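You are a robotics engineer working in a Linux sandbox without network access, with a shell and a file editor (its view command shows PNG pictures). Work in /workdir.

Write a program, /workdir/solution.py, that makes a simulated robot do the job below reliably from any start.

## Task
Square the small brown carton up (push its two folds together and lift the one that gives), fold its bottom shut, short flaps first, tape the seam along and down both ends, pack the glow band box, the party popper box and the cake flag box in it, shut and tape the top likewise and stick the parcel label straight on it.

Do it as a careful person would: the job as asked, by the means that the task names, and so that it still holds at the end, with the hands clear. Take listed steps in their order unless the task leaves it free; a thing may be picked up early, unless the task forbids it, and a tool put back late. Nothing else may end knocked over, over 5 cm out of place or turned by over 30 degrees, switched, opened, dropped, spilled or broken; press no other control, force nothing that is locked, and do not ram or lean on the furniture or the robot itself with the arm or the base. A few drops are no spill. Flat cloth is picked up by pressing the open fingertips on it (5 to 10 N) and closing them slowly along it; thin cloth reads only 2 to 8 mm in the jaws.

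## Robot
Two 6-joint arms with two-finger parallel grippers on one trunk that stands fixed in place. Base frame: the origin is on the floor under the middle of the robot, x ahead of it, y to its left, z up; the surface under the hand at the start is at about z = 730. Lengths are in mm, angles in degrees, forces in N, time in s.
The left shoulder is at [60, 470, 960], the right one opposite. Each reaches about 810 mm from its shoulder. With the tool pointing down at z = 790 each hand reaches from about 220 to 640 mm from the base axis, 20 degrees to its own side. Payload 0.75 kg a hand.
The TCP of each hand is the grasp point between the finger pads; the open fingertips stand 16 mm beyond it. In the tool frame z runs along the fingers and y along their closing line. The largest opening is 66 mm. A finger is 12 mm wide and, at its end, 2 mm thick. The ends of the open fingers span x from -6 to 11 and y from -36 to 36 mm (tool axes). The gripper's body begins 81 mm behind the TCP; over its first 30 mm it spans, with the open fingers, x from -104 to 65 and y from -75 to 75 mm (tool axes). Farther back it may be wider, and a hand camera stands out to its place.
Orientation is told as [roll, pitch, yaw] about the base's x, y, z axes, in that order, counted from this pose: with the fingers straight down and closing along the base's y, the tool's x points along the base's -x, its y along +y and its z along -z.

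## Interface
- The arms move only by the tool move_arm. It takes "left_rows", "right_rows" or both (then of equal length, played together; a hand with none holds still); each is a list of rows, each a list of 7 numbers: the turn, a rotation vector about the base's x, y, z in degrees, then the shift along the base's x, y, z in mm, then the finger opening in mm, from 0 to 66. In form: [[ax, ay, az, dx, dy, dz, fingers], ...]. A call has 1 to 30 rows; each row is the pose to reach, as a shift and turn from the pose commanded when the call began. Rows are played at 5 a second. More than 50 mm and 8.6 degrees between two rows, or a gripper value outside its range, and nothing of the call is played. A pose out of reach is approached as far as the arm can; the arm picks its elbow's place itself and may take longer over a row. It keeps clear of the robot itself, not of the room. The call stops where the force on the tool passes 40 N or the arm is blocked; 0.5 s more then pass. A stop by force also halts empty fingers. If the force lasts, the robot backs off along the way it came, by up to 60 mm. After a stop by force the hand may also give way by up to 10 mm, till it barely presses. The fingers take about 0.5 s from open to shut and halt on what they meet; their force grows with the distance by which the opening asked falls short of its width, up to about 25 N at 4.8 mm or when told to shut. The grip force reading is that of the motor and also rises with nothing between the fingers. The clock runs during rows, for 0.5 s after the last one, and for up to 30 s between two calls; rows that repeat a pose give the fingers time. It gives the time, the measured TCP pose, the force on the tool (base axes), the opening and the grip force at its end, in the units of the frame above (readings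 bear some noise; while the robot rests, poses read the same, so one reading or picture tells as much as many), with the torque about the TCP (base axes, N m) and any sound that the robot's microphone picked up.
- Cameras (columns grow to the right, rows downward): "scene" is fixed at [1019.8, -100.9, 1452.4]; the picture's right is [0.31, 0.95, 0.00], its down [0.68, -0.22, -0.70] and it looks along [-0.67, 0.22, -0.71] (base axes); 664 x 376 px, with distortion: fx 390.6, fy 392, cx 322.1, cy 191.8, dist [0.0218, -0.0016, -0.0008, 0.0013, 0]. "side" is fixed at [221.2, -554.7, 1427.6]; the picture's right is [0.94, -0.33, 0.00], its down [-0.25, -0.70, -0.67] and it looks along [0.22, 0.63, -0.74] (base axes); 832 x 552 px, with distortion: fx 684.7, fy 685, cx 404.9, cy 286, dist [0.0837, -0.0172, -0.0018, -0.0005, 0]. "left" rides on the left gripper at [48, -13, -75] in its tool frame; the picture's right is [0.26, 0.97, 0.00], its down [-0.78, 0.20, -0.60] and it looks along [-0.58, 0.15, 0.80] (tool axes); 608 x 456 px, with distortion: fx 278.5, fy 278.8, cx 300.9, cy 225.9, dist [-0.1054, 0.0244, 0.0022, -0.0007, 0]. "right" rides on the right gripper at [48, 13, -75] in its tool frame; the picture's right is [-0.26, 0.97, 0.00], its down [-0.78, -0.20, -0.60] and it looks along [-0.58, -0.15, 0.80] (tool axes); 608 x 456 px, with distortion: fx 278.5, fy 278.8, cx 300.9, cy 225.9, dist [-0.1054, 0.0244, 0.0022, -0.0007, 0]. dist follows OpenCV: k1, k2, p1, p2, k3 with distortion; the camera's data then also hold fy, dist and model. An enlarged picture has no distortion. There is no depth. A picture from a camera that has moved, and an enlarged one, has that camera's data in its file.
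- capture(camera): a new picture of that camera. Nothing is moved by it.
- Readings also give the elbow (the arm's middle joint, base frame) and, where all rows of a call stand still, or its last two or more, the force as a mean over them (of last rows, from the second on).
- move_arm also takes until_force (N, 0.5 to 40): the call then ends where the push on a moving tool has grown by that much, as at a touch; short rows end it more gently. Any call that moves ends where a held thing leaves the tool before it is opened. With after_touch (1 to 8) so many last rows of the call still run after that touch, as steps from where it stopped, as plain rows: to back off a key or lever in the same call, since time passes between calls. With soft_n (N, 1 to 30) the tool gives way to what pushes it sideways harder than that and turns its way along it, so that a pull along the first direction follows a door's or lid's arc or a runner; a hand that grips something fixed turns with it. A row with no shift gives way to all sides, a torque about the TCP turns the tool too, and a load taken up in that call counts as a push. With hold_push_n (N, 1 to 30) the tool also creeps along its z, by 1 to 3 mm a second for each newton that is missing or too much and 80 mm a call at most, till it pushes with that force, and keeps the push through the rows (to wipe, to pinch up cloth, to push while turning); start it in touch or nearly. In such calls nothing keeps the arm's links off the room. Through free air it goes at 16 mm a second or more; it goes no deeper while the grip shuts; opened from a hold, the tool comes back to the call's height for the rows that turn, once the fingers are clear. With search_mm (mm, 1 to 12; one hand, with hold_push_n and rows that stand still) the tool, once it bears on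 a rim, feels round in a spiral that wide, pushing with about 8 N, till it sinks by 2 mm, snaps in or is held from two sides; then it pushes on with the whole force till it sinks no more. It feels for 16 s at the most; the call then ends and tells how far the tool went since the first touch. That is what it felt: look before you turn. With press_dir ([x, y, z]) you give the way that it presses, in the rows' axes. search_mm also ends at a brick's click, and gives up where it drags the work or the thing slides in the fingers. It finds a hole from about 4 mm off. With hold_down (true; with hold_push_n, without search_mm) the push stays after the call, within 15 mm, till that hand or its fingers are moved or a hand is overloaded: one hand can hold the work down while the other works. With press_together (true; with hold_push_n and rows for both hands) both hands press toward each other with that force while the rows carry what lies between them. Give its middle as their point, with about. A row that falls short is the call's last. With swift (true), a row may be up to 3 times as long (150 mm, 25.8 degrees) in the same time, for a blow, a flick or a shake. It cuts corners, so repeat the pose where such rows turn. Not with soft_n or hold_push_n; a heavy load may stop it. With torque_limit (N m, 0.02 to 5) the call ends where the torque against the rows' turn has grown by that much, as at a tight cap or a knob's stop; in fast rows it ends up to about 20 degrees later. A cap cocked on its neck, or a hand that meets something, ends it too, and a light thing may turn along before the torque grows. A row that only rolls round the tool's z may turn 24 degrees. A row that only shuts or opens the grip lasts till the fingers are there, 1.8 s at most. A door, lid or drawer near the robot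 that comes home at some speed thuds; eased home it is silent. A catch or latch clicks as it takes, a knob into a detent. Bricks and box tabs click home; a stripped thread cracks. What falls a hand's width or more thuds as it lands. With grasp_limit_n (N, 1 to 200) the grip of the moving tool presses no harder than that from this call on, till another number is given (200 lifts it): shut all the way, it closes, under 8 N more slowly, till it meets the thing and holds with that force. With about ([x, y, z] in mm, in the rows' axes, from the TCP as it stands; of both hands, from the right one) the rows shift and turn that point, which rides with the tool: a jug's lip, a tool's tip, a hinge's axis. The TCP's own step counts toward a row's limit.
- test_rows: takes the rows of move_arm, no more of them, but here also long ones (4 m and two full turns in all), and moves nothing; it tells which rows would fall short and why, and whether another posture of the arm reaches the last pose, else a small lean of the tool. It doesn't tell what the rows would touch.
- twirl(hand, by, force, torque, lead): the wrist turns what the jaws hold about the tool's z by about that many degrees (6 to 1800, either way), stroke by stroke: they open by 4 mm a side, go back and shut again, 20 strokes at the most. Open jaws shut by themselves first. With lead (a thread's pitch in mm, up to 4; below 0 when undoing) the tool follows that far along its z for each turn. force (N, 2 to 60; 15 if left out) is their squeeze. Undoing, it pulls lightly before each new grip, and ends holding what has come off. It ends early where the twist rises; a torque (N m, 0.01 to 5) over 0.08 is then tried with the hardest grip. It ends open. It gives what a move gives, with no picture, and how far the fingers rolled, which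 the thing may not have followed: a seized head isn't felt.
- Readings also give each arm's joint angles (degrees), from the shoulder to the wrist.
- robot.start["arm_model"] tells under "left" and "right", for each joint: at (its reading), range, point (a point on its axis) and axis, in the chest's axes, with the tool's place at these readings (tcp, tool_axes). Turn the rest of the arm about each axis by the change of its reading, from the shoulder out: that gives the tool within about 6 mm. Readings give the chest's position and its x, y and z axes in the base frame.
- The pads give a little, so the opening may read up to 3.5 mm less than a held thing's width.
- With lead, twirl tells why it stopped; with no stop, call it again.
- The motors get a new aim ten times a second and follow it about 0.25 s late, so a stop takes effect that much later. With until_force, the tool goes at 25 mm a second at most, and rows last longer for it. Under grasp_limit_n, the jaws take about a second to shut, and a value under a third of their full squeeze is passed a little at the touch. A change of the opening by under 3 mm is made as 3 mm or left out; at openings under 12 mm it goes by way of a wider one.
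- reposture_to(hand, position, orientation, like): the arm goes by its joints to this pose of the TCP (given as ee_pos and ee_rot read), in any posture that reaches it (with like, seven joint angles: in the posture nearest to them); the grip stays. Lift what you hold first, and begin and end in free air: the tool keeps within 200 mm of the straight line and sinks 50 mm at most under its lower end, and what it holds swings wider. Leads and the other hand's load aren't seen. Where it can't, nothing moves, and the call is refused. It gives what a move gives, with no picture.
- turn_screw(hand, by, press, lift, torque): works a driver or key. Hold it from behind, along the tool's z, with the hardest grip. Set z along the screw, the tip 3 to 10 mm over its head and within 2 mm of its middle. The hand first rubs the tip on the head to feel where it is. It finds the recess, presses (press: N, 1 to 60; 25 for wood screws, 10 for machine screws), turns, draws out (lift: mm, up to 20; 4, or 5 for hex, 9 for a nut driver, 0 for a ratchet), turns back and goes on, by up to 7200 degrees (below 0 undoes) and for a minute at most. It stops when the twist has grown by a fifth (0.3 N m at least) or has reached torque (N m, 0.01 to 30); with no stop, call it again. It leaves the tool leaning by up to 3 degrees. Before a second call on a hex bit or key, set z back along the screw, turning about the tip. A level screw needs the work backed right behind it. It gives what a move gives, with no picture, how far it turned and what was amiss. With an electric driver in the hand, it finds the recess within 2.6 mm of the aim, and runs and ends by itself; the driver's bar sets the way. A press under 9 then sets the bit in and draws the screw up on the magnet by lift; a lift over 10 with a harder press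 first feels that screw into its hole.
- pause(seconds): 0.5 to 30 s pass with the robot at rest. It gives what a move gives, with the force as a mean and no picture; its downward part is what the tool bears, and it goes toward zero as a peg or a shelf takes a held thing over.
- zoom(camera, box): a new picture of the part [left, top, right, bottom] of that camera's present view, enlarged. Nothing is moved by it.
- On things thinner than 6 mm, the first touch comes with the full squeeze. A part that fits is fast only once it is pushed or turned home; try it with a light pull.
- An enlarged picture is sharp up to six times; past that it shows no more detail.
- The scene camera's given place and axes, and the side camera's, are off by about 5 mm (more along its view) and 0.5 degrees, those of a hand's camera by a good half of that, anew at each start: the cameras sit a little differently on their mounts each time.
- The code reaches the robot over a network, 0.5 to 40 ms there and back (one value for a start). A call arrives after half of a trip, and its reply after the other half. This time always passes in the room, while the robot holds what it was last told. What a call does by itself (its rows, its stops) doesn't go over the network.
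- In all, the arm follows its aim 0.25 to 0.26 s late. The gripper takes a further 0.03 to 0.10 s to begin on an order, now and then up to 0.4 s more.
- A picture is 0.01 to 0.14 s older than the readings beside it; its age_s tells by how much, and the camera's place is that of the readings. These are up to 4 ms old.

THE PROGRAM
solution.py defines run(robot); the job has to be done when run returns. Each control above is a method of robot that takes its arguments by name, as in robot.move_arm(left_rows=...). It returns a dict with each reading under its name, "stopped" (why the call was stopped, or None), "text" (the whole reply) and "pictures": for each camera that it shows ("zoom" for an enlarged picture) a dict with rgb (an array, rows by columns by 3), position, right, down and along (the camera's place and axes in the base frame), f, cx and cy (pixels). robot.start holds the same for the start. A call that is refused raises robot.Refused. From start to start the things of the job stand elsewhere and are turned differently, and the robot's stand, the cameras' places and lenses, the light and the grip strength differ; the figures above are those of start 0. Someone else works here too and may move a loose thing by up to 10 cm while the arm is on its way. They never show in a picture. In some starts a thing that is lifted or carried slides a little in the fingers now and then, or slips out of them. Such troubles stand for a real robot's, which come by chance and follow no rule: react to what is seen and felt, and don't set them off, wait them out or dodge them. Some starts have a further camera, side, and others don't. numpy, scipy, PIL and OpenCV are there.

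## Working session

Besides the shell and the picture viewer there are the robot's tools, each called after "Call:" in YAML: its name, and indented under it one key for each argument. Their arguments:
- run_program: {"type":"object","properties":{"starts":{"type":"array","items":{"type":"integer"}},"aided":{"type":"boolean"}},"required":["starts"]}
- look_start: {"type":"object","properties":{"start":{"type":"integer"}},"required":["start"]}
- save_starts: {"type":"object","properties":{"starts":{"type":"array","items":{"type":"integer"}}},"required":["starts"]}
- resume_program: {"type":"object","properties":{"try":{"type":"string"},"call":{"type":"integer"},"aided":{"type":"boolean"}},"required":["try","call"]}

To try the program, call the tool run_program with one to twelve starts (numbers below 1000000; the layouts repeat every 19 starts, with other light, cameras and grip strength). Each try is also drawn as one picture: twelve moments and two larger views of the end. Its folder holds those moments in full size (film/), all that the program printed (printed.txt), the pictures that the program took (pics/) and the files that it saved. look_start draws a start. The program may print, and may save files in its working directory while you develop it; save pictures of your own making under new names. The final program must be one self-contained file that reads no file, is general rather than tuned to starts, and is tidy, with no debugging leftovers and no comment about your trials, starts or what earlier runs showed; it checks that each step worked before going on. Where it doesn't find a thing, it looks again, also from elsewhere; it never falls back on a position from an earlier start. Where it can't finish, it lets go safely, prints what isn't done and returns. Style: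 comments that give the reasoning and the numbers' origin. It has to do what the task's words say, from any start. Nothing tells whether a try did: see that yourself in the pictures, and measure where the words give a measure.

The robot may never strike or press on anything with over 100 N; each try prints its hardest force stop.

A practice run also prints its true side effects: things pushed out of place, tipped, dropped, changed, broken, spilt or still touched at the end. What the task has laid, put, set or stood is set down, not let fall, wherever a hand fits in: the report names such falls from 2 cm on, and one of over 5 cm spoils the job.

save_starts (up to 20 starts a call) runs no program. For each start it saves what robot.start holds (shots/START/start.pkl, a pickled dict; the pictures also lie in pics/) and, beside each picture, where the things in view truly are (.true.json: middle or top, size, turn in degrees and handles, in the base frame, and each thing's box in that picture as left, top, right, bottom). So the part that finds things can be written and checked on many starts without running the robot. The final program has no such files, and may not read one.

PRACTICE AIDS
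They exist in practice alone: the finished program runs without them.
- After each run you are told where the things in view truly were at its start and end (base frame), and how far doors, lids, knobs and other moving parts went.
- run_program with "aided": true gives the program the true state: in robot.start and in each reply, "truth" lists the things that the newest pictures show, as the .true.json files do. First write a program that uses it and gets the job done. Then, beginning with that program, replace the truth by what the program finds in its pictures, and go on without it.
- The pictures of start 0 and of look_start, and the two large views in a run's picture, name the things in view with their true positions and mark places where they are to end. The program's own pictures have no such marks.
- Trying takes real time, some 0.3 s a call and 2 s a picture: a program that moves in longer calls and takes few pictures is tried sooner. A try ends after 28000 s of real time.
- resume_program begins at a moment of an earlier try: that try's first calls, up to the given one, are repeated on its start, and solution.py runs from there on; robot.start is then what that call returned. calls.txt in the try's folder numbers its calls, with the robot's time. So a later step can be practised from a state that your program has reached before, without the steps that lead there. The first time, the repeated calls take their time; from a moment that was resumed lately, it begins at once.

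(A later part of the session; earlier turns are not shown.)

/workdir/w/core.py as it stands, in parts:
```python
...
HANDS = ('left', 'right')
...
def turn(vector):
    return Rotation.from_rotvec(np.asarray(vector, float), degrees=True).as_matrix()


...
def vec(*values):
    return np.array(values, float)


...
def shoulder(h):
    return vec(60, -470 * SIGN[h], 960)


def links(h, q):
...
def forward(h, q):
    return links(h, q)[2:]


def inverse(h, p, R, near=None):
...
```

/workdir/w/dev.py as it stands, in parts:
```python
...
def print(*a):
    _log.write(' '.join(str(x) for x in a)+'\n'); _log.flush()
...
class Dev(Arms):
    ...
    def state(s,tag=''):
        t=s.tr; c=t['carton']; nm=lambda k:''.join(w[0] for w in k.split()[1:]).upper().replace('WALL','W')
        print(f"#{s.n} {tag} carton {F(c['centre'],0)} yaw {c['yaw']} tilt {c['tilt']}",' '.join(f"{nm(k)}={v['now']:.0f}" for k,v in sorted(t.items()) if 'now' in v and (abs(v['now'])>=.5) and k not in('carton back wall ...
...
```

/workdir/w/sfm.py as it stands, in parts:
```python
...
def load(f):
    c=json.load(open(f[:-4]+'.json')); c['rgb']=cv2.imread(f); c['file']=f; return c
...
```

View /workdir/w/m1.png

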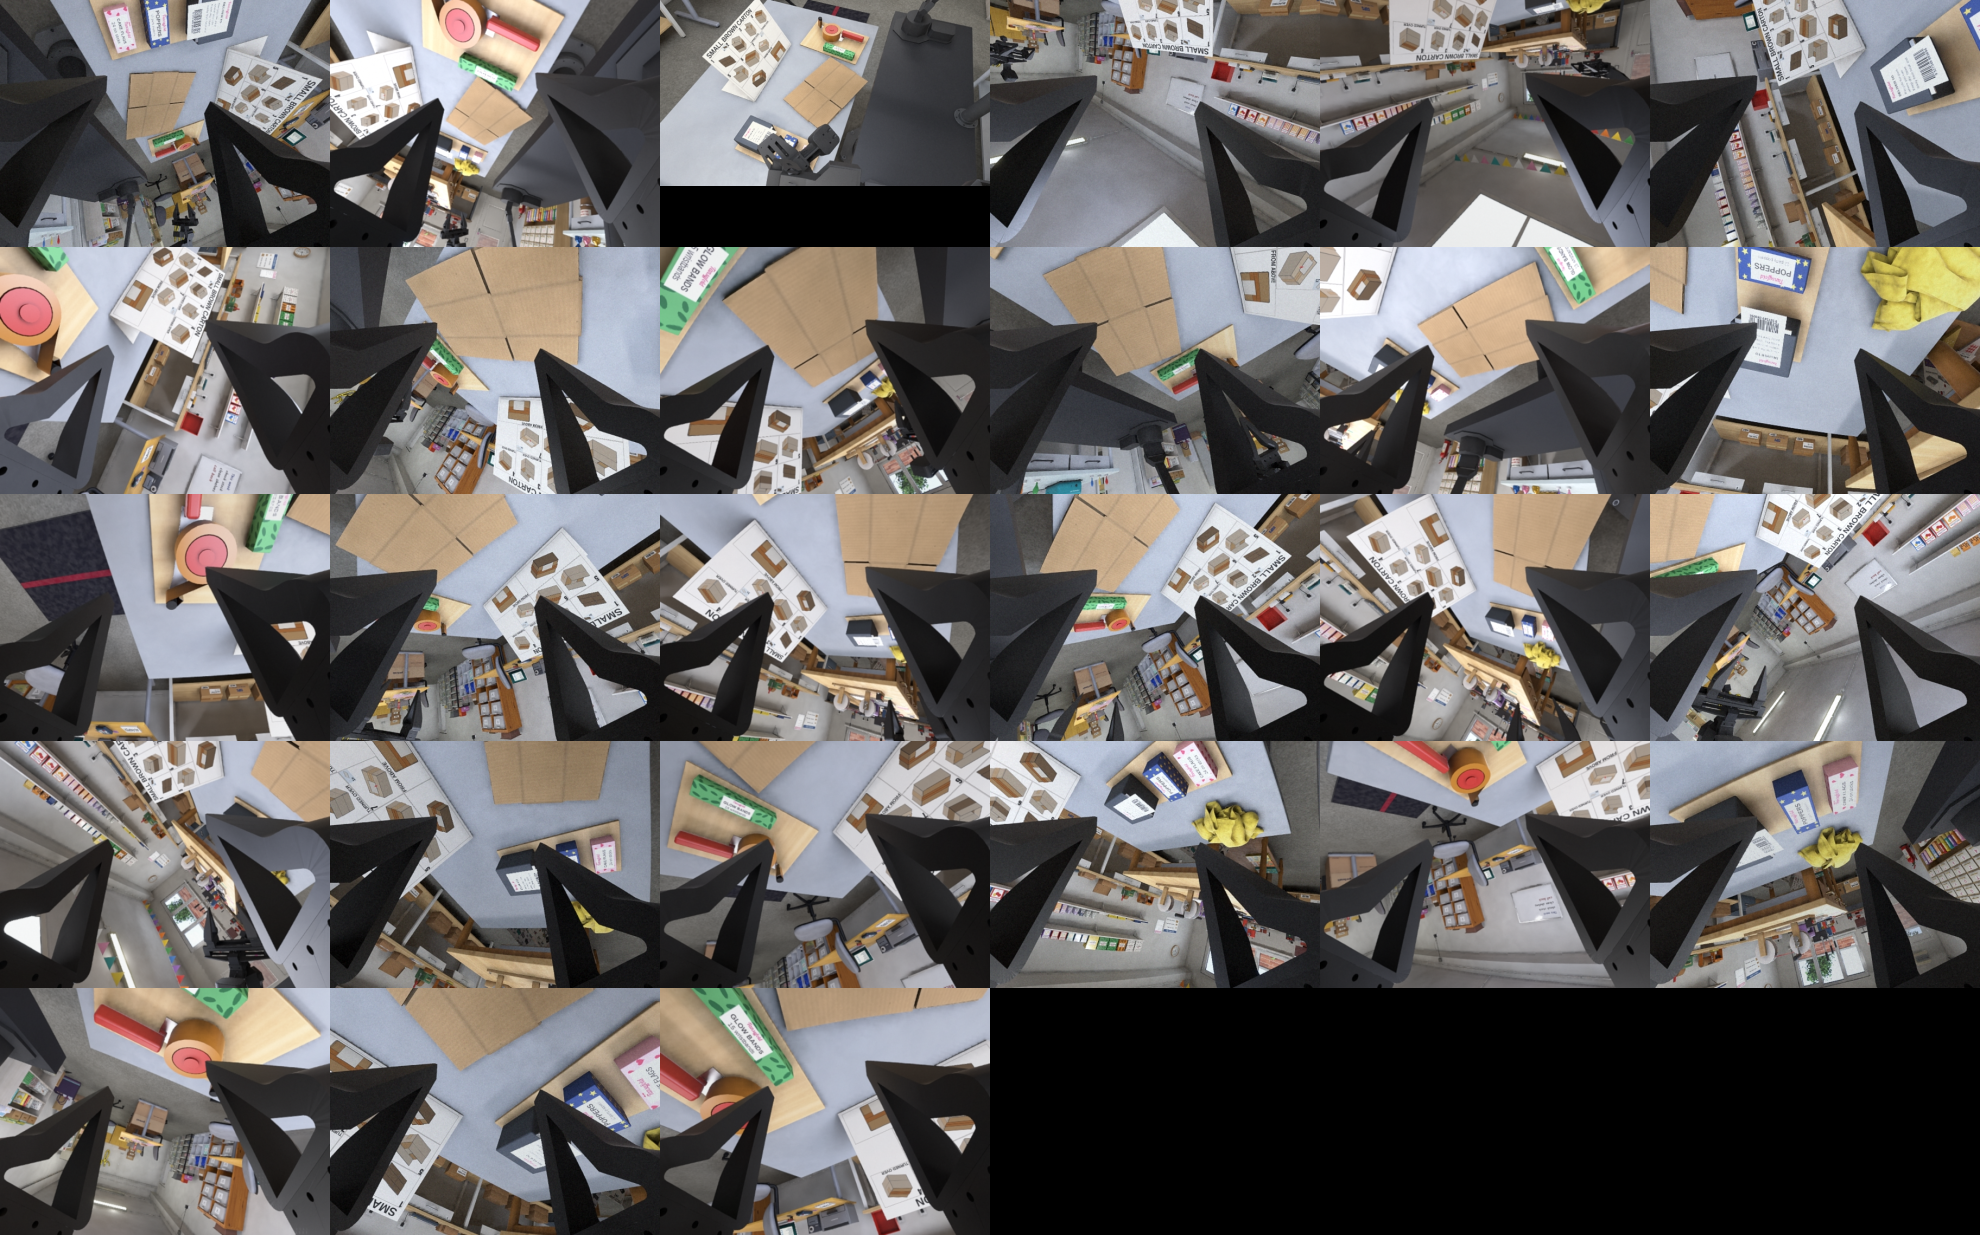

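Call:
run_program:
  starts: [22,24,25,29]
  aided: true

```text
start 22: the program ran to its end; ended at 46 s after 40 calls; force stops 0; side effects: none; picture: runs/077_start22/film.png
truly, at the start (base frame, mm): small brown carton middle [395.0, 62.0, 732.0], turned -80.0 degrees; glow band box middle [325.0, -264.0, 757.0], turned 6.0 degrees; small brown carton inside top [351.0, 55.0, 808.0], turned -80.0 degrees; party popper box middle [394.0, 352.0, 760.0], turned -99.0 degrees; cake flag box middle [310.0, 365.0, 755.0], turned -99.0 degrees; parcel label middle [507.0, 335.0, 814.0], turned -99.0 degrees; small brown carton back bottom flap middle [332.0, -100.0, 741.0], turned to 0.0 degrees (shut 90.0, open 0.0); small brown carton front bottom flap middle [307.0, 48.0, 732.0], turned to 0.0 degrees (shut 90.0, open 0.0); label feeder middle [533.0, 331.0, 776.0], turned -99.0 degrees; small brown carton left bottom flap middle [305.0, 83.0, 738.0], turned to 0.0 degrees (shut 90.0, open 0.0); small brown carton back wall middle [419.0, -86.0, 741.0], turned to 178.0 degrees (shut 90.0, open 0.0); order board middle [433.0, 346.0, 734.0], turned -99.0 degrees; small brown carton left wall middle [389.0, 97.0, 738.0], turned to 2.0 degrees (shut 90.0, open 0.0); small brown carton back top flap middle [507.0, -71.0, 741.0], turned to 0.0 degrees (shut 90.0, open 0.0); small brown carton front top flap middle [482.0, 77.0, 732.0], turned to 0.0 degrees (shut 90.0, open 0.0); small brown carton left top flap middle [473.0, 111.0, 738.0], turned to 0.0 degrees (shut 90.0, open 0.0)
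truly, at the end (base frame, mm): small brown carton middle [395.0, 62.0, 732.0], turned -80.0 degrees; glow band box middle [325.0, -264.0, 757.0], turned 6.0 degrees; small brown carton inside top [351.0, 55.0, 808.0], turned -80.0 degrees; party popper box middle [394.0, 352.0, 760.0], turned -99.0 degrees; cake flag box middle [310.0, 365.0, 755.0], turned -99.0 degrees; parcel label middle [507.0, 335.0, 814.0], turned -99.0 degrees; small brown carton left top flap middle [473.0, 111.0, 738.0], turned to 0.0 degrees (shut 90.0, open 0.0); small brown carton left wall middle [389.0, 97.0, 738.0], turned to 2.0 degrees (shut 90.0, open 0.0); small brown carton back wall middle [419.0, -86.0, 741.0], turned to 178.0 degrees (shut 90.0, open 0.0); small brown carton back bottom flap middle [332.0, -100.0, 741.0], turned to 0.0 degrees (shut 90.0, open 0.0); small brown carton front top flap middle [482.0, 77.0, 732.0], turned to 0.0 degrees (shut 90.0, open 0.0); label feeder middle [533.0, 331.0, 776.0], turned -99.0 degrees; small brown carton back top flap middle [507.0, -71.0, 741.0], turned to 0.0 degrees (shut 90.0, open 0.0); small brown carton left bottom flap middle [305.0, 83.0, 738.0], turned to 0.0 degrees (shut 90.0, open 0.0); order board middle [433.0, 346.0, 734.0], turned -99.0 degrees; red tape gun middle [396.0, -377.0, 768.0], turned 6.0 degrees
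truly, parts that move: small brown carton back bottom flap turns from 90 (shut) to 0 (open) degrees: 0 at the start, 0 to 0 on the way, 0 at the end; small brown carton front bottom flap turns from 90 (shut) to 0 (open) degrees: 0 at the start, 0 to 0 on the way, 0 at the end; small brown carton left bottom flap turns from 90 (shut) to 0 (open) degrees: 0 at the start, 0 to 0 on the way, 0 at the end; small brown carton back wall turns from 90 (shut) to 0 (open) degrees: 178 at the start, 178 to 178 on the way, 178 at the end; small brown carton left wall turns from 90 (shut) to 0 (open) degrees: 2 at the start, 2 to 2 on the way, 2 at the end; small brown carton back top flap turns from 90 (shut) to 0 (open) degrees: 0 at the start, 0 to 0 on the way, 0 at the end; small brown carton front top flap turns from 90 (shut) to 0 (open) degrees: 0 at the start, 0 to 0 on the way, 0 at the end; small brown carton left top flap turns from 90 (shut) to 0 (open) degrees: 0 at the start, 0 to 0 on the way, 0 at the end

start 24: the program ran to its end; ended at 46 s after 40 calls; force stops 0; side effects: none; picture: runs/077_start24/film.png
truly, at the start (base frame, mm): small brown carton middle [317.0, 84.0, 732.0], turned -75.0 degrees; glow band box middle [329.0, -228.0, 757.0], turned 1.0 degrees; small brown carton inside top [274.0, 73.0, 808.0], turned -75.0 degrees; party popper box middle [448.0, 334.0, 760.0], turned 88.0 degrees; cake flag box middle [533.0, 331.0, 755.0], turned 88.0 degrees; parcel label middle [333.0, 337.0, 814.0], turned 88.0 degrees; label feeder middle [307.0, 338.0, 776.0], turned 88.0 degrees; small brown carton back wall middle [355.0, -61.0, 741.0], turned to 178.0 degrees (shut 90.0, open 0.0); order board middle [408.0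, 335.0, 734.0], turned 88.0 degrees; small brown carton back top flap middle [441.0, -38.0, 741.0], turned to 0.0 degrees (shut 90.0, open 0.0); small brown carton back bottom flap middle [269.0, -84.0, 741.0], turned to 0.0 degrees (shut 90.0, open 0.0); small brown carton left wall middle [308.0, 118.0, 738.0], turned to 2.0 degrees (shut 90.0, open 0.0); small brown carton front top flap middle [403.0, 107.0, 732.0], turned to 0.0 degrees (shut 90.0, open 0.0); small brown carton front bottom flap middle [231.0, 61.0, 732.0], turned to 0.0 degrees (shut 90.0, open 0.0); small brown carton left top flap middle [390.0, 140.0, 738.0], turned to 0.0 degrees (shut 90.0, open 0.0); small brown carton left bottom flap middle [226.0, 96.0, 738.0], turned to 0.0 degrees (shut 90.0, open 0.0)
truly, at the end (base frame, mm): glow band box middle [329.0, -228.0, 757.0], turned 1.0 degrees; small brown carton inside top [274.0, 73.0, 808.0], turned -75.0 degrees; party popper box middle [448.0, 334.0, 760.0], turned 88.0 degrees; cake flag box middle [533.0, 331.0, 755.0], turned 88.0 degrees; parcel label middle [333.0, 337.0, 814.0], turned 88.0 degrees; small brown carton left top flap middle [390.0, 140.0, 738.0], turned to 0.0 degrees (shut 90.0, open 0.0); small brown carton front top flap middle [403.0, 107.0, 732.0], turned to 0.0 degrees (shut 90.0, open 0.0); red tape gun middle [391.0, -347.0, 768.0], turned 1.0 degrees; small brown carton left wall middle [308.0, 118.0, 738.0], turned to 2.0 degrees (shut 90.0, open 0.0); tape gun board middle [392.0, -317.0, 734.0], turned -89.0 degrees; small brown carton back wall middle [355.0, -61.0, 741.0], turned to 178.0 degrees (shut 90.0, open 0.0); order board middle [408.0, 335.0, 734.0], turned 88.0 degrees; label feeder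 middle [307.0, 338.0, 776.0], turned 88.0 degrees; small brown carton back top flap middle [441.0, -38.0, 741.0], turned to 0.0 degrees (shut 90.0, open 0.0); small brown carton back bottom flap middle [269.0, -84.0, 741.0], turned to 0.0 degrees (shut 90.0, open 0.0); small brown carton left bottom flap middle [226.0, 96.0, 738.0], turned to 0.0 degrees (shut 90.0, open 0.0)
truly, parts that move: small brown carton back wall turns from 90 (shut) to 0 (open) degrees: 178 at the start, 178 to 178 on the way, 178 at the end; small brown carton back top flap turns from 90 (shut) to 0 (open) degrees: 0 at the start, 0 to 0 on the way, 0 at the end; small brown carton back bottom flap turns from 90 (shut) to 0 (open) degrees: 0 at the start, 0 to 0 on the way, 0 at the end; small brown carton left wall turns from 90 (shut) to 0 (open) degrees: 2 at the start, 2 to 2 on the way, 2 at the end; small brown carton front top flap turns from 90 (shut) to 0 (open) degrees: 0 at the start, 0 to 0 on the way, 0 at the end; small brown carton front bottom flap turns from 90 (shut) to 0 (open) degrees: 0 at the start, 0 to 0 on the way, 0 at the end; small brown carton left top flap turns from 90 (shut) to 0 (open) degrees: 0 at the start, 0 to 0 on the way, 0 at the end; small brown carton left bottom flap turns from 90 (shut) to 0 (open) degrees: 0 at the start, 0 to 0 on the way, 0 at the end

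start 25: the program ran to its end; ended at 46 s after 40 calls; force stops 0; side effects: none; picture: runs/077_start25/film.png
truly, at the start (base frame, mm): small brown carton middle [344.0, 94.0, 732.0], turned -84.0 degrees; glow band box middle [448.0, -300.0, 757.0], turned -82.0 degrees; small brown carton inside top [300.0, 89.0, 808.0], turned -84.0 degrees; party popper box middle [474.0, 324.0, 760.0], turned 90.0 degrees; cake flag box middle [559.0, 325.0, 755.0], turned 90.0 degrees; parcel label middle [359.0, 324.0, 814.0], turned 90.0 degrees; label feeder middle [333.0, 324.0, 776.0], turned 90.0 degrees; small brown carton back wall middle [361.0, -55.0, 741.0], turned to 178.0 degrees (shut 90.0, open 0.0); small brown carton back bottom flap middle [273.0, -65.0, 741.0], turned to 0.0 degrees (shut 90.0, open 0.0); small brown carton back top flap middle [449.0, -45.0, 741.0], turned to 0.0 degrees (shut 90.0, open 0.0); small brown carton right top flap middle [449.0, -80.0, 734.0], turned to -0.0 degrees (shut 90.0, open 0.0); order board middle [434.0, 324.0, 734.0], turned 90.0 degrees; small brown carton left wall middle [340.0, 129.0, 738.0], turned to 2.0 degrees (shut 90.0, open 0.0); small brown carton left top flap middle [425.0, 139.0, 738.0], turned to 0.0 degrees (shut 90.0, open 0.0); small brown carton front bottom flap middle [256.0, 84.0, 732.0], turned to 0.0 degrees (shut 90.0, open 0.0); small brown carton front top flap middle [432.0, 104.0, 732.0], turned to 0.0 degrees (shut 90.0, open 0.0)
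truly, at the end (base frame, mm): small brown carton middle [344.0, 94.0, 732.0], turned -84.0 degrees; glow band box middle [448.0, -300.0, 757.0], turned -82.0 degrees; small brown carton inside top [300.0, 89.0, 808.0], turned -84.0 degrees; party popper box middle [474.0, 324.0, 760.0], turned 90.0 degrees; cake flag box middle [559.0, 325.0, 755.0], turned 90.0 degrees; parcel label middle [359.0, 324.0, 814.0], turned 90.0 degrees; small brown carton left top flap middle [425.0, 139.0, 738.0], turned to 0.0 degrees (shut 90.0, open 0.0); small brown carton front top flap middle [432.0, 104.0, 732.0], turned to 0.0 degrees (shut 90.0, open 0.0); small brown carton left wall middle [340.0, 129.0, 738.0], turned to 2.0 degrees (shut 90.0, open 0.0); label feeder middle [333.0, 324.0, 776.0], turned 90.0 degrees; small brown carton right top flap middle [449.0, -80.0, 734.0], turned to -0.0 degrees (shut 90.0, open 0.0); order board middle [434.0, 324.0, 734.0], turned 90.0 degrees; small brown carton back top flap middle [449.0, -45.0, 741.0], turned to 0.0 degrees (shut 90.0, open 0.0); small brown carton back wall middle [361.0, -55.0, 741.0], turned to 178.0 degrees (shut 90.0, open 0.0); small brown carton left bottom flap middle [256.0, 120.0, 738.0], turned to 0.0 degrees (shut 90.0, open 0.0); tape gun board middle [367.0, -371.0, 734.0], turned -172.0 degrees
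truly, parts that move: small brown carton back wall turns from 90 (shut) to 0 (open) degrees: 178 at the start, 178 to 178 on the way, 178 at the end; small brown carton back bottom flap turns from 90 (shut) to 0 (open) degrees: 0 at the start, 0 to 0 on the way, 0 at the end; small brown carton back top flap turns from 90 (shut) to 0 (open) degrees: 0 at the start, 0 to 0 on the way, 0 at the end; small brown carton right top flap turns from 90 (shut) to 0 (open) degrees: -0 at the start, -0 to -0 on the way, -0 at the end; small brown carton left wall turns from 90 (shut) to 0 (open) degrees: 2 at the start, 2 to 2 on the way, 2 at the end; small brown carton left top flap turns from 90 (shut) to 0 (open) degrees: 0 at the start, 0 to 0 on the way, 0 at the end; small brown carton front bottom flap turns from 90 (shut) to 0 (open) degrees: 0 at the start, 0 to 0 on the way, 0 at the end; small brown carton front top flap turns from 90 (shut) to 0 (open) degrees: 0 at the start, 0 to 0 on the way, 0 at the end

start 29: the program ran to its end; ended at 46 s after 40 calls; force stops 0; side effects: none; picture: runs/077_start29/film.png
truly, at the start (base frame, mm): small brown carton middle [347.0, 59.0, 732.0], turned -102.0 degrees; glow band box middle [312.0, -261.0, 757.0], turned -11.0 degrees; small brown carton inside top [303.0, 68.0, 808.0], turned -102.0 degrees; party popper box middle [320.0, 323.0, 760.0], turned -86.0 degrees; cake flag box middle [236.0, 317.0, 755.0], turned -86.0 degrees; parcel label middle [435.0, 331.0, 814.0], turned -86.0 degrees; small brown carton back wall middle [317.0, -88.0, 741.0], turned to 178.0 degrees (shut 90.0, open 0.0); small brown carton back top flap middle [404.0, -106.0, 741.0], turned to 0.0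 degrees (shut 90.0, open 0.0); small brown carton left wall middle [354.0, 94.0, 738.0], turned to 2.0 degrees (shut 90.0, open 0.0); small brown carton front top flap middle [434.0, 41.0, 732.0], turned to 0.0 degrees (shut 90.0, open 0.0); small brown carton left top flap middle [437.0, 77.0, 738.0], turned to 0.0 degrees (shut 90.0, open 0.0); small brown carton back bottom flap middle [230.0, -70.0, 741.0], turned to 0.0 degrees (shut 90.0, open 0.0); small brown carton front bottom flap middle [260.0, 77.0, 732.0], turned to 0.0 degrees (shut 90.0, open 0.0); small brown carton left bottom flap middle [271.0, 111.0, 738.0], turned to 0.0 degrees (shut 90.0, open 0.0); label feeder middle [461.0, 332.0, 776.0], turned -86.0 degrees; order board middle [360.0, 326.0, 734.0], turned -86.0 degrees
truly, at the end (base frame, mm): small brown carton middle [347.0, 59.0, 732.0], turned -102.0 degrees; glow band box middle [312.0, -261.0, 757.0], turned -11.0 degrees; small brown carton inside top [303.0, 68.0, 808.0], turned -102.0 degrees; party popper box middle [320.0, 323.0, 760.0], turned -86.0 degrees; cake flag box middle [236.0, 317.0, 755.0], turned -86.0 degrees; parcel label middle [435.0, 331.0, 814.0], turned -86.0 degrees; small brown carton back top flap middle [404.0, -106.0, 741.0], turned to 0.0 degrees (shut 90.0, open 0.0); small brown carton left top flap middle [437.0, 77.0, 738.0], turned to 0.0 degrees (shut 90.0, open 0.0); small brown carton left wall middle [354.0, 94.0, 738.0], turned to 2.0 degrees (shut 90.0, open 0.0); label feeder middle [461.0, 332.0, 776.0], turned -86.0 degrees; small brown carton front top flap middle [434.0, 41.0, 732.0], turned to 0.0 degrees (shut 90.0, open 0.0); small brown carton back wall middle [317.0, -88.0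, 741.0], turned to 178.0 degrees (shut 90.0, open 0.0); small brown carton left bottom flap middle [271.0, 111.0, 738.0], turned to 0.0 degrees (shut 90.0, open 0.0); order board middle [360.0, 326.0, 734.0], turned -86.0 degrees; small brown carton front bottom flap middle [260.0, 77.0, 732.0], turned to 0.0 degrees (shut 90.0, open 0.0); red tape gun middle [347.0, -389.0, 768.0], turned -11.0 degrees
truly, parts that move: small brown carton back wall turns from 90 (shut) to 0 (open) degrees: 178 at the start, 178 to 178 on the way, 178 at the end; small brown carton back top flap turns from 90 (shut) to 0 (open) degrees: 0 at the start, 0 to 0 on the way, 0 at the end; small brown carton left wall turns from 90 (shut) to 0 (open) degrees: 2 at the start, 2 to 2 on the way, 2 at the end; small brown carton front top flap turns from 90 (shut) to 0 (open) degrees: 0 at the start, 0 to 0 on the way, 0 at the end; small brown carton left top flap turns from 90 (shut) to 0 (open) degrees: 0 at the start, 0 to 0 on the way, 0 at the end; small brown carton back bottom flap turns from 90 (shut) to 0 (open) degrees: 0 at the start, 0 to 0 on the way, 0 at the end; small brown carton front bottom flap turns from 90 (shut) to 0 (open) degrees: 0 at the start, 0 to 0 on the way, 0 at the end; small brown carton left bottom flap turns from 90 (shut) to 0 (open) degrees: 0 at the start, 0 to 0 on the way, 0 at the end
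```

```bash
cd /workdir; tail -n 3 runs/077*/log.txt
```

```text
==> runs/077_start22/log.txt <==
10 [-2.3, 0.5, 6.3] [-0.2, -1.4, 10.9] 67.78955864906311
11 [-2.5, 0.0, 7.6] [-1.1, 0.7, 7.9] 72.05946469306946
12 [-0.9, 0.3, 4.1] [-0.0, -0.7, 8.5] 76.76593518257141

==> runs/077_start24/log.txt <==
10 [0.2, 1.8, 4.8] [-0.6, -0.0, 14.0] 69.9298779964447
11 [-0.6, 0.3, 4.3] [-0.6, -0.1, 12.2] 74.40271854400635
12 [1.2, -1.8, 2.6] [-0.1, 0.0, 11.2] 78.86426854133606

==> runs/077_start25/log.txt <==
10 [0.3, 1.1, 6.3] [-1.2, 2.4, 11.2] 68.26454138755798
11 [2.0, -0.7, 5.8] [-0.5, 2.1, 12.1] 72.5605046749115
12 [0.3, -0.5, 1.6] [0.4, 1.2, 10.1] 76.86286330223083

==> runs/077_start29/log.txt <==
10 [0.9, -0.4, 2.7] [-0.8, 1.3, 14.1] 68.81702518463135
11 [1.1, -0.1, 4.7] [1.4, 0.8, 13.8] 72.9911413192749
12 [-0.0, -0.1, 0.7] [0.9, 1.2, 11.1] 77.59810829162598
```

```bash
cd /workdir
cat > w/an6.py <<'E'
import pickle,glob
exec(open('/workdir/w/core.py').read())
np.set_printoptions(precision=2,suppress=True,linewidth=150)
for d in sorted(glob.glob('/workdir/runs/07[67]_*')):
    S=pickle.load(open(d+'/state.pkl','rb')); V=pickle.load(open(d+'/views.pkl','rb'))
    for h in HANDS:
        ns=[n for n in S['hist'] if n+1 in S['hist'] and np.allclose(S['hist'][n]['aim'][h],S['hist'][n+1]['aim'][h]) and (n-1 not in S['hist'] or not np.allclose(S['hist'][n]['aim'][h],S['hist'][n-1]['aim'][h]))]
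        D=[(S['hist'][n]['sent'][h],S['hist'][n]['sense'][h],S['reads'][n][h][0]) for n in ns]
        def res(x):
            out=[]
            for sent,sense,q in D:
                p,R=forward(h,sent); cmd=inverse(h,p+x[:3],R@turn(x[3:6]),sent)
                o=np.hypot(*(links(h,q)[1]-shoulder(h))[:2])
                mid=vec(0,.11+.0023*o,.385,0,.075,0)*x[6]; band=vec(.205,.62+.00077*o,.505,.3,.295,.3)*x[7:13]
                out.append(q-cmd-(mid-sense*band))
            return np.r_[np.ravel(out),(x[6]-1)*10]
        r=least_squares(res,np.r_[np.zeros(6),np.ones(7)],loss='soft_l1',f_scale=.05)
        p0=forward(h,V[0]['q'][h])[0]
        print(d[-7:],h[0],'z0',round(p0[2],1),'off',r.x[:6],'band',r.x[7:],'rms',np.sqrt((r.fun[:-1].reshape(-1,6)**2).mean(0)))
E
python3 w/an6.py
```

```text
start19 l z0 979.4 off [ 0.88 -0.05  7.18  0.34 -0.99 -0.06] band [0.79 0.99 0.71 0.42 0.5  0.72] rms [0.08 0.14 0.17 0.18 0.22 0.13]
start19 r z0 948.3 off [ 0.79  1.42 11.19 -1.24 -0.7   0.04] band [0.42 0.96 0.99 0.45 0.34 0.32] rms [0.12 0.13 0.16 0.26 0.23 0.23]
start22 l z0 1073.8 off [-0.91 -0.02  5.32  0.43 -0.94 -0.09] band [0.71 0.96 0.89 0.77 0.89 0.55] rms [0.16 0.26 0.27 0.25 0.19 0.23]
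start22 r z0 1040.6 off [-0.31 -0.92 10.57 -1.2  -0.47 -0.01] band [0.77 1.01 0.81 0.44 0.69 0.58] rms [0.15 0.2  0.25 0.21 0.34 0.2 ]
start24 l z0 1002.1 off [ 0.31 -0.21  4.94  0.33 -0.74  0.03] band [0.77 0.94 0.99 0.83 0.27 0.61] rms [0.12 0.27 0.35 0.14 0.36 0.18]
start24 r z0 1003.4 off [-0.13 -0.49 12.82 -1.29 -0.72 -0.08] band [0.97 1.   0.95 0.65 0.32 0.63] rms [0.15 0.14 0.11 0.19 0.22 0.14]
start25 l z0 1007.3 off [ 0.58 -0.33  5.29  0.5  -0.72 -0.13] band [0.49 1.02 0.69 0.63 0.34 0.8 ] rms [0.12 0.16 0.14 0.23 0.17 0.17]
start25 r z0 991.2 off [ 0.22  0.31 11.45 -1.19 -0.68  0.02] band [0.71 1.14 1.15 0.94 0.61 0.71] rms [0.17 0.19 0.24 0.25 0.22 0.28]
start29 l z0 1046.1 off [ 0.37  0.44  4.52  0.54 -0.66 -0.03] band [1.5  1.23 1.   0.98 0.82 0.51] rms [0.13 0.19 0.19 0.22 0.33 0.3 ]
start29 r z0 969.5 off [ 0.16  0.27 13.65 -1.22 -0.65 -0.05] band [0.56 0.99 0.88 1.03 0.46 0.17] rms [0.12 0.15 0.21 0.21 0.18 0.23]
```

```bash
cd /workdir
cat > w/an7.py <<'E'
import pickle,glob,cv2,numpy as np
rows=[];I={'left':[],'right':[]}
for d in sorted(glob.glob('/workdir/runs/07[67]_*')):
    V=pickle.load(open(d+'/views.pkl','rb'))
    for v in V:
        if v['name'] in I: I[v['name']].append(cv2.imdecode(v['png'],1).max(2))
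    pick=[V[3],V[10],V[11],V[16],V[17]]
    rows.append(np.hstack([cv2.resize(cv2.imdecode(v['png'],1)[...,::-1],(304,228),interpolation=cv2.INTER_AREA) for v in pick]))
print({k:(v if k!='png' and k!='truth' else '') for k,v in V[3].items()})
top=np.hstack([cv2.cvtColor(np.uint8(np.percentile(I[h],80,axis=0)),cv2.COLOR_GRAY2BGR) for h in I]+[np.zeros((456,304,3),np.uint8)])
for x in range(0,1216,1):
    if x%608%100==0: top[:,x]=top[:,x]//2+[0,0,100]
for y in range(0,456,100): top[y]=top[y]//2+[0,0,100]
cv2.imwrite('w/m1.png',np.vstack([top]+rows[1:]))
E
python3 w/an7.py
```

```text
{'position': array([ 331.1,  520.4, 1136.1]), 'right': array([ 0.9344, -0.1542,  0.3212]), 'down': array([-0.3508, -0.5552,  0.7541]), 'along': array([ 0.0619, -0.8173, -0.5729]), 'f': 278.5, 'cx': 300.9, 'cy': 225.9, 'fy': 278.8, 'dist': array([-0.1054,  0.0244,  0.0022, -0.0007,  0.    ]), 'model': 'radial', 'age_s': 0.048, 'png': '', 'name': 'left', 'q': {'left': array([ -11.04151087,  -24.46105296,  113.49713975,   22.05649226,
         79.84015229, -129.73704131]), 'right': array([ -10.65205404,  -23.90939025,  111.31694583,   21.61137838,
         81.56916069, -129.02408198])}, 'sense': {'left': array([-1., -1.,  1.,  1., -1., -1.]), 'right': array([-1., -1.,  1.,  1., -1., -1.])}, 'truth': ''}
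```

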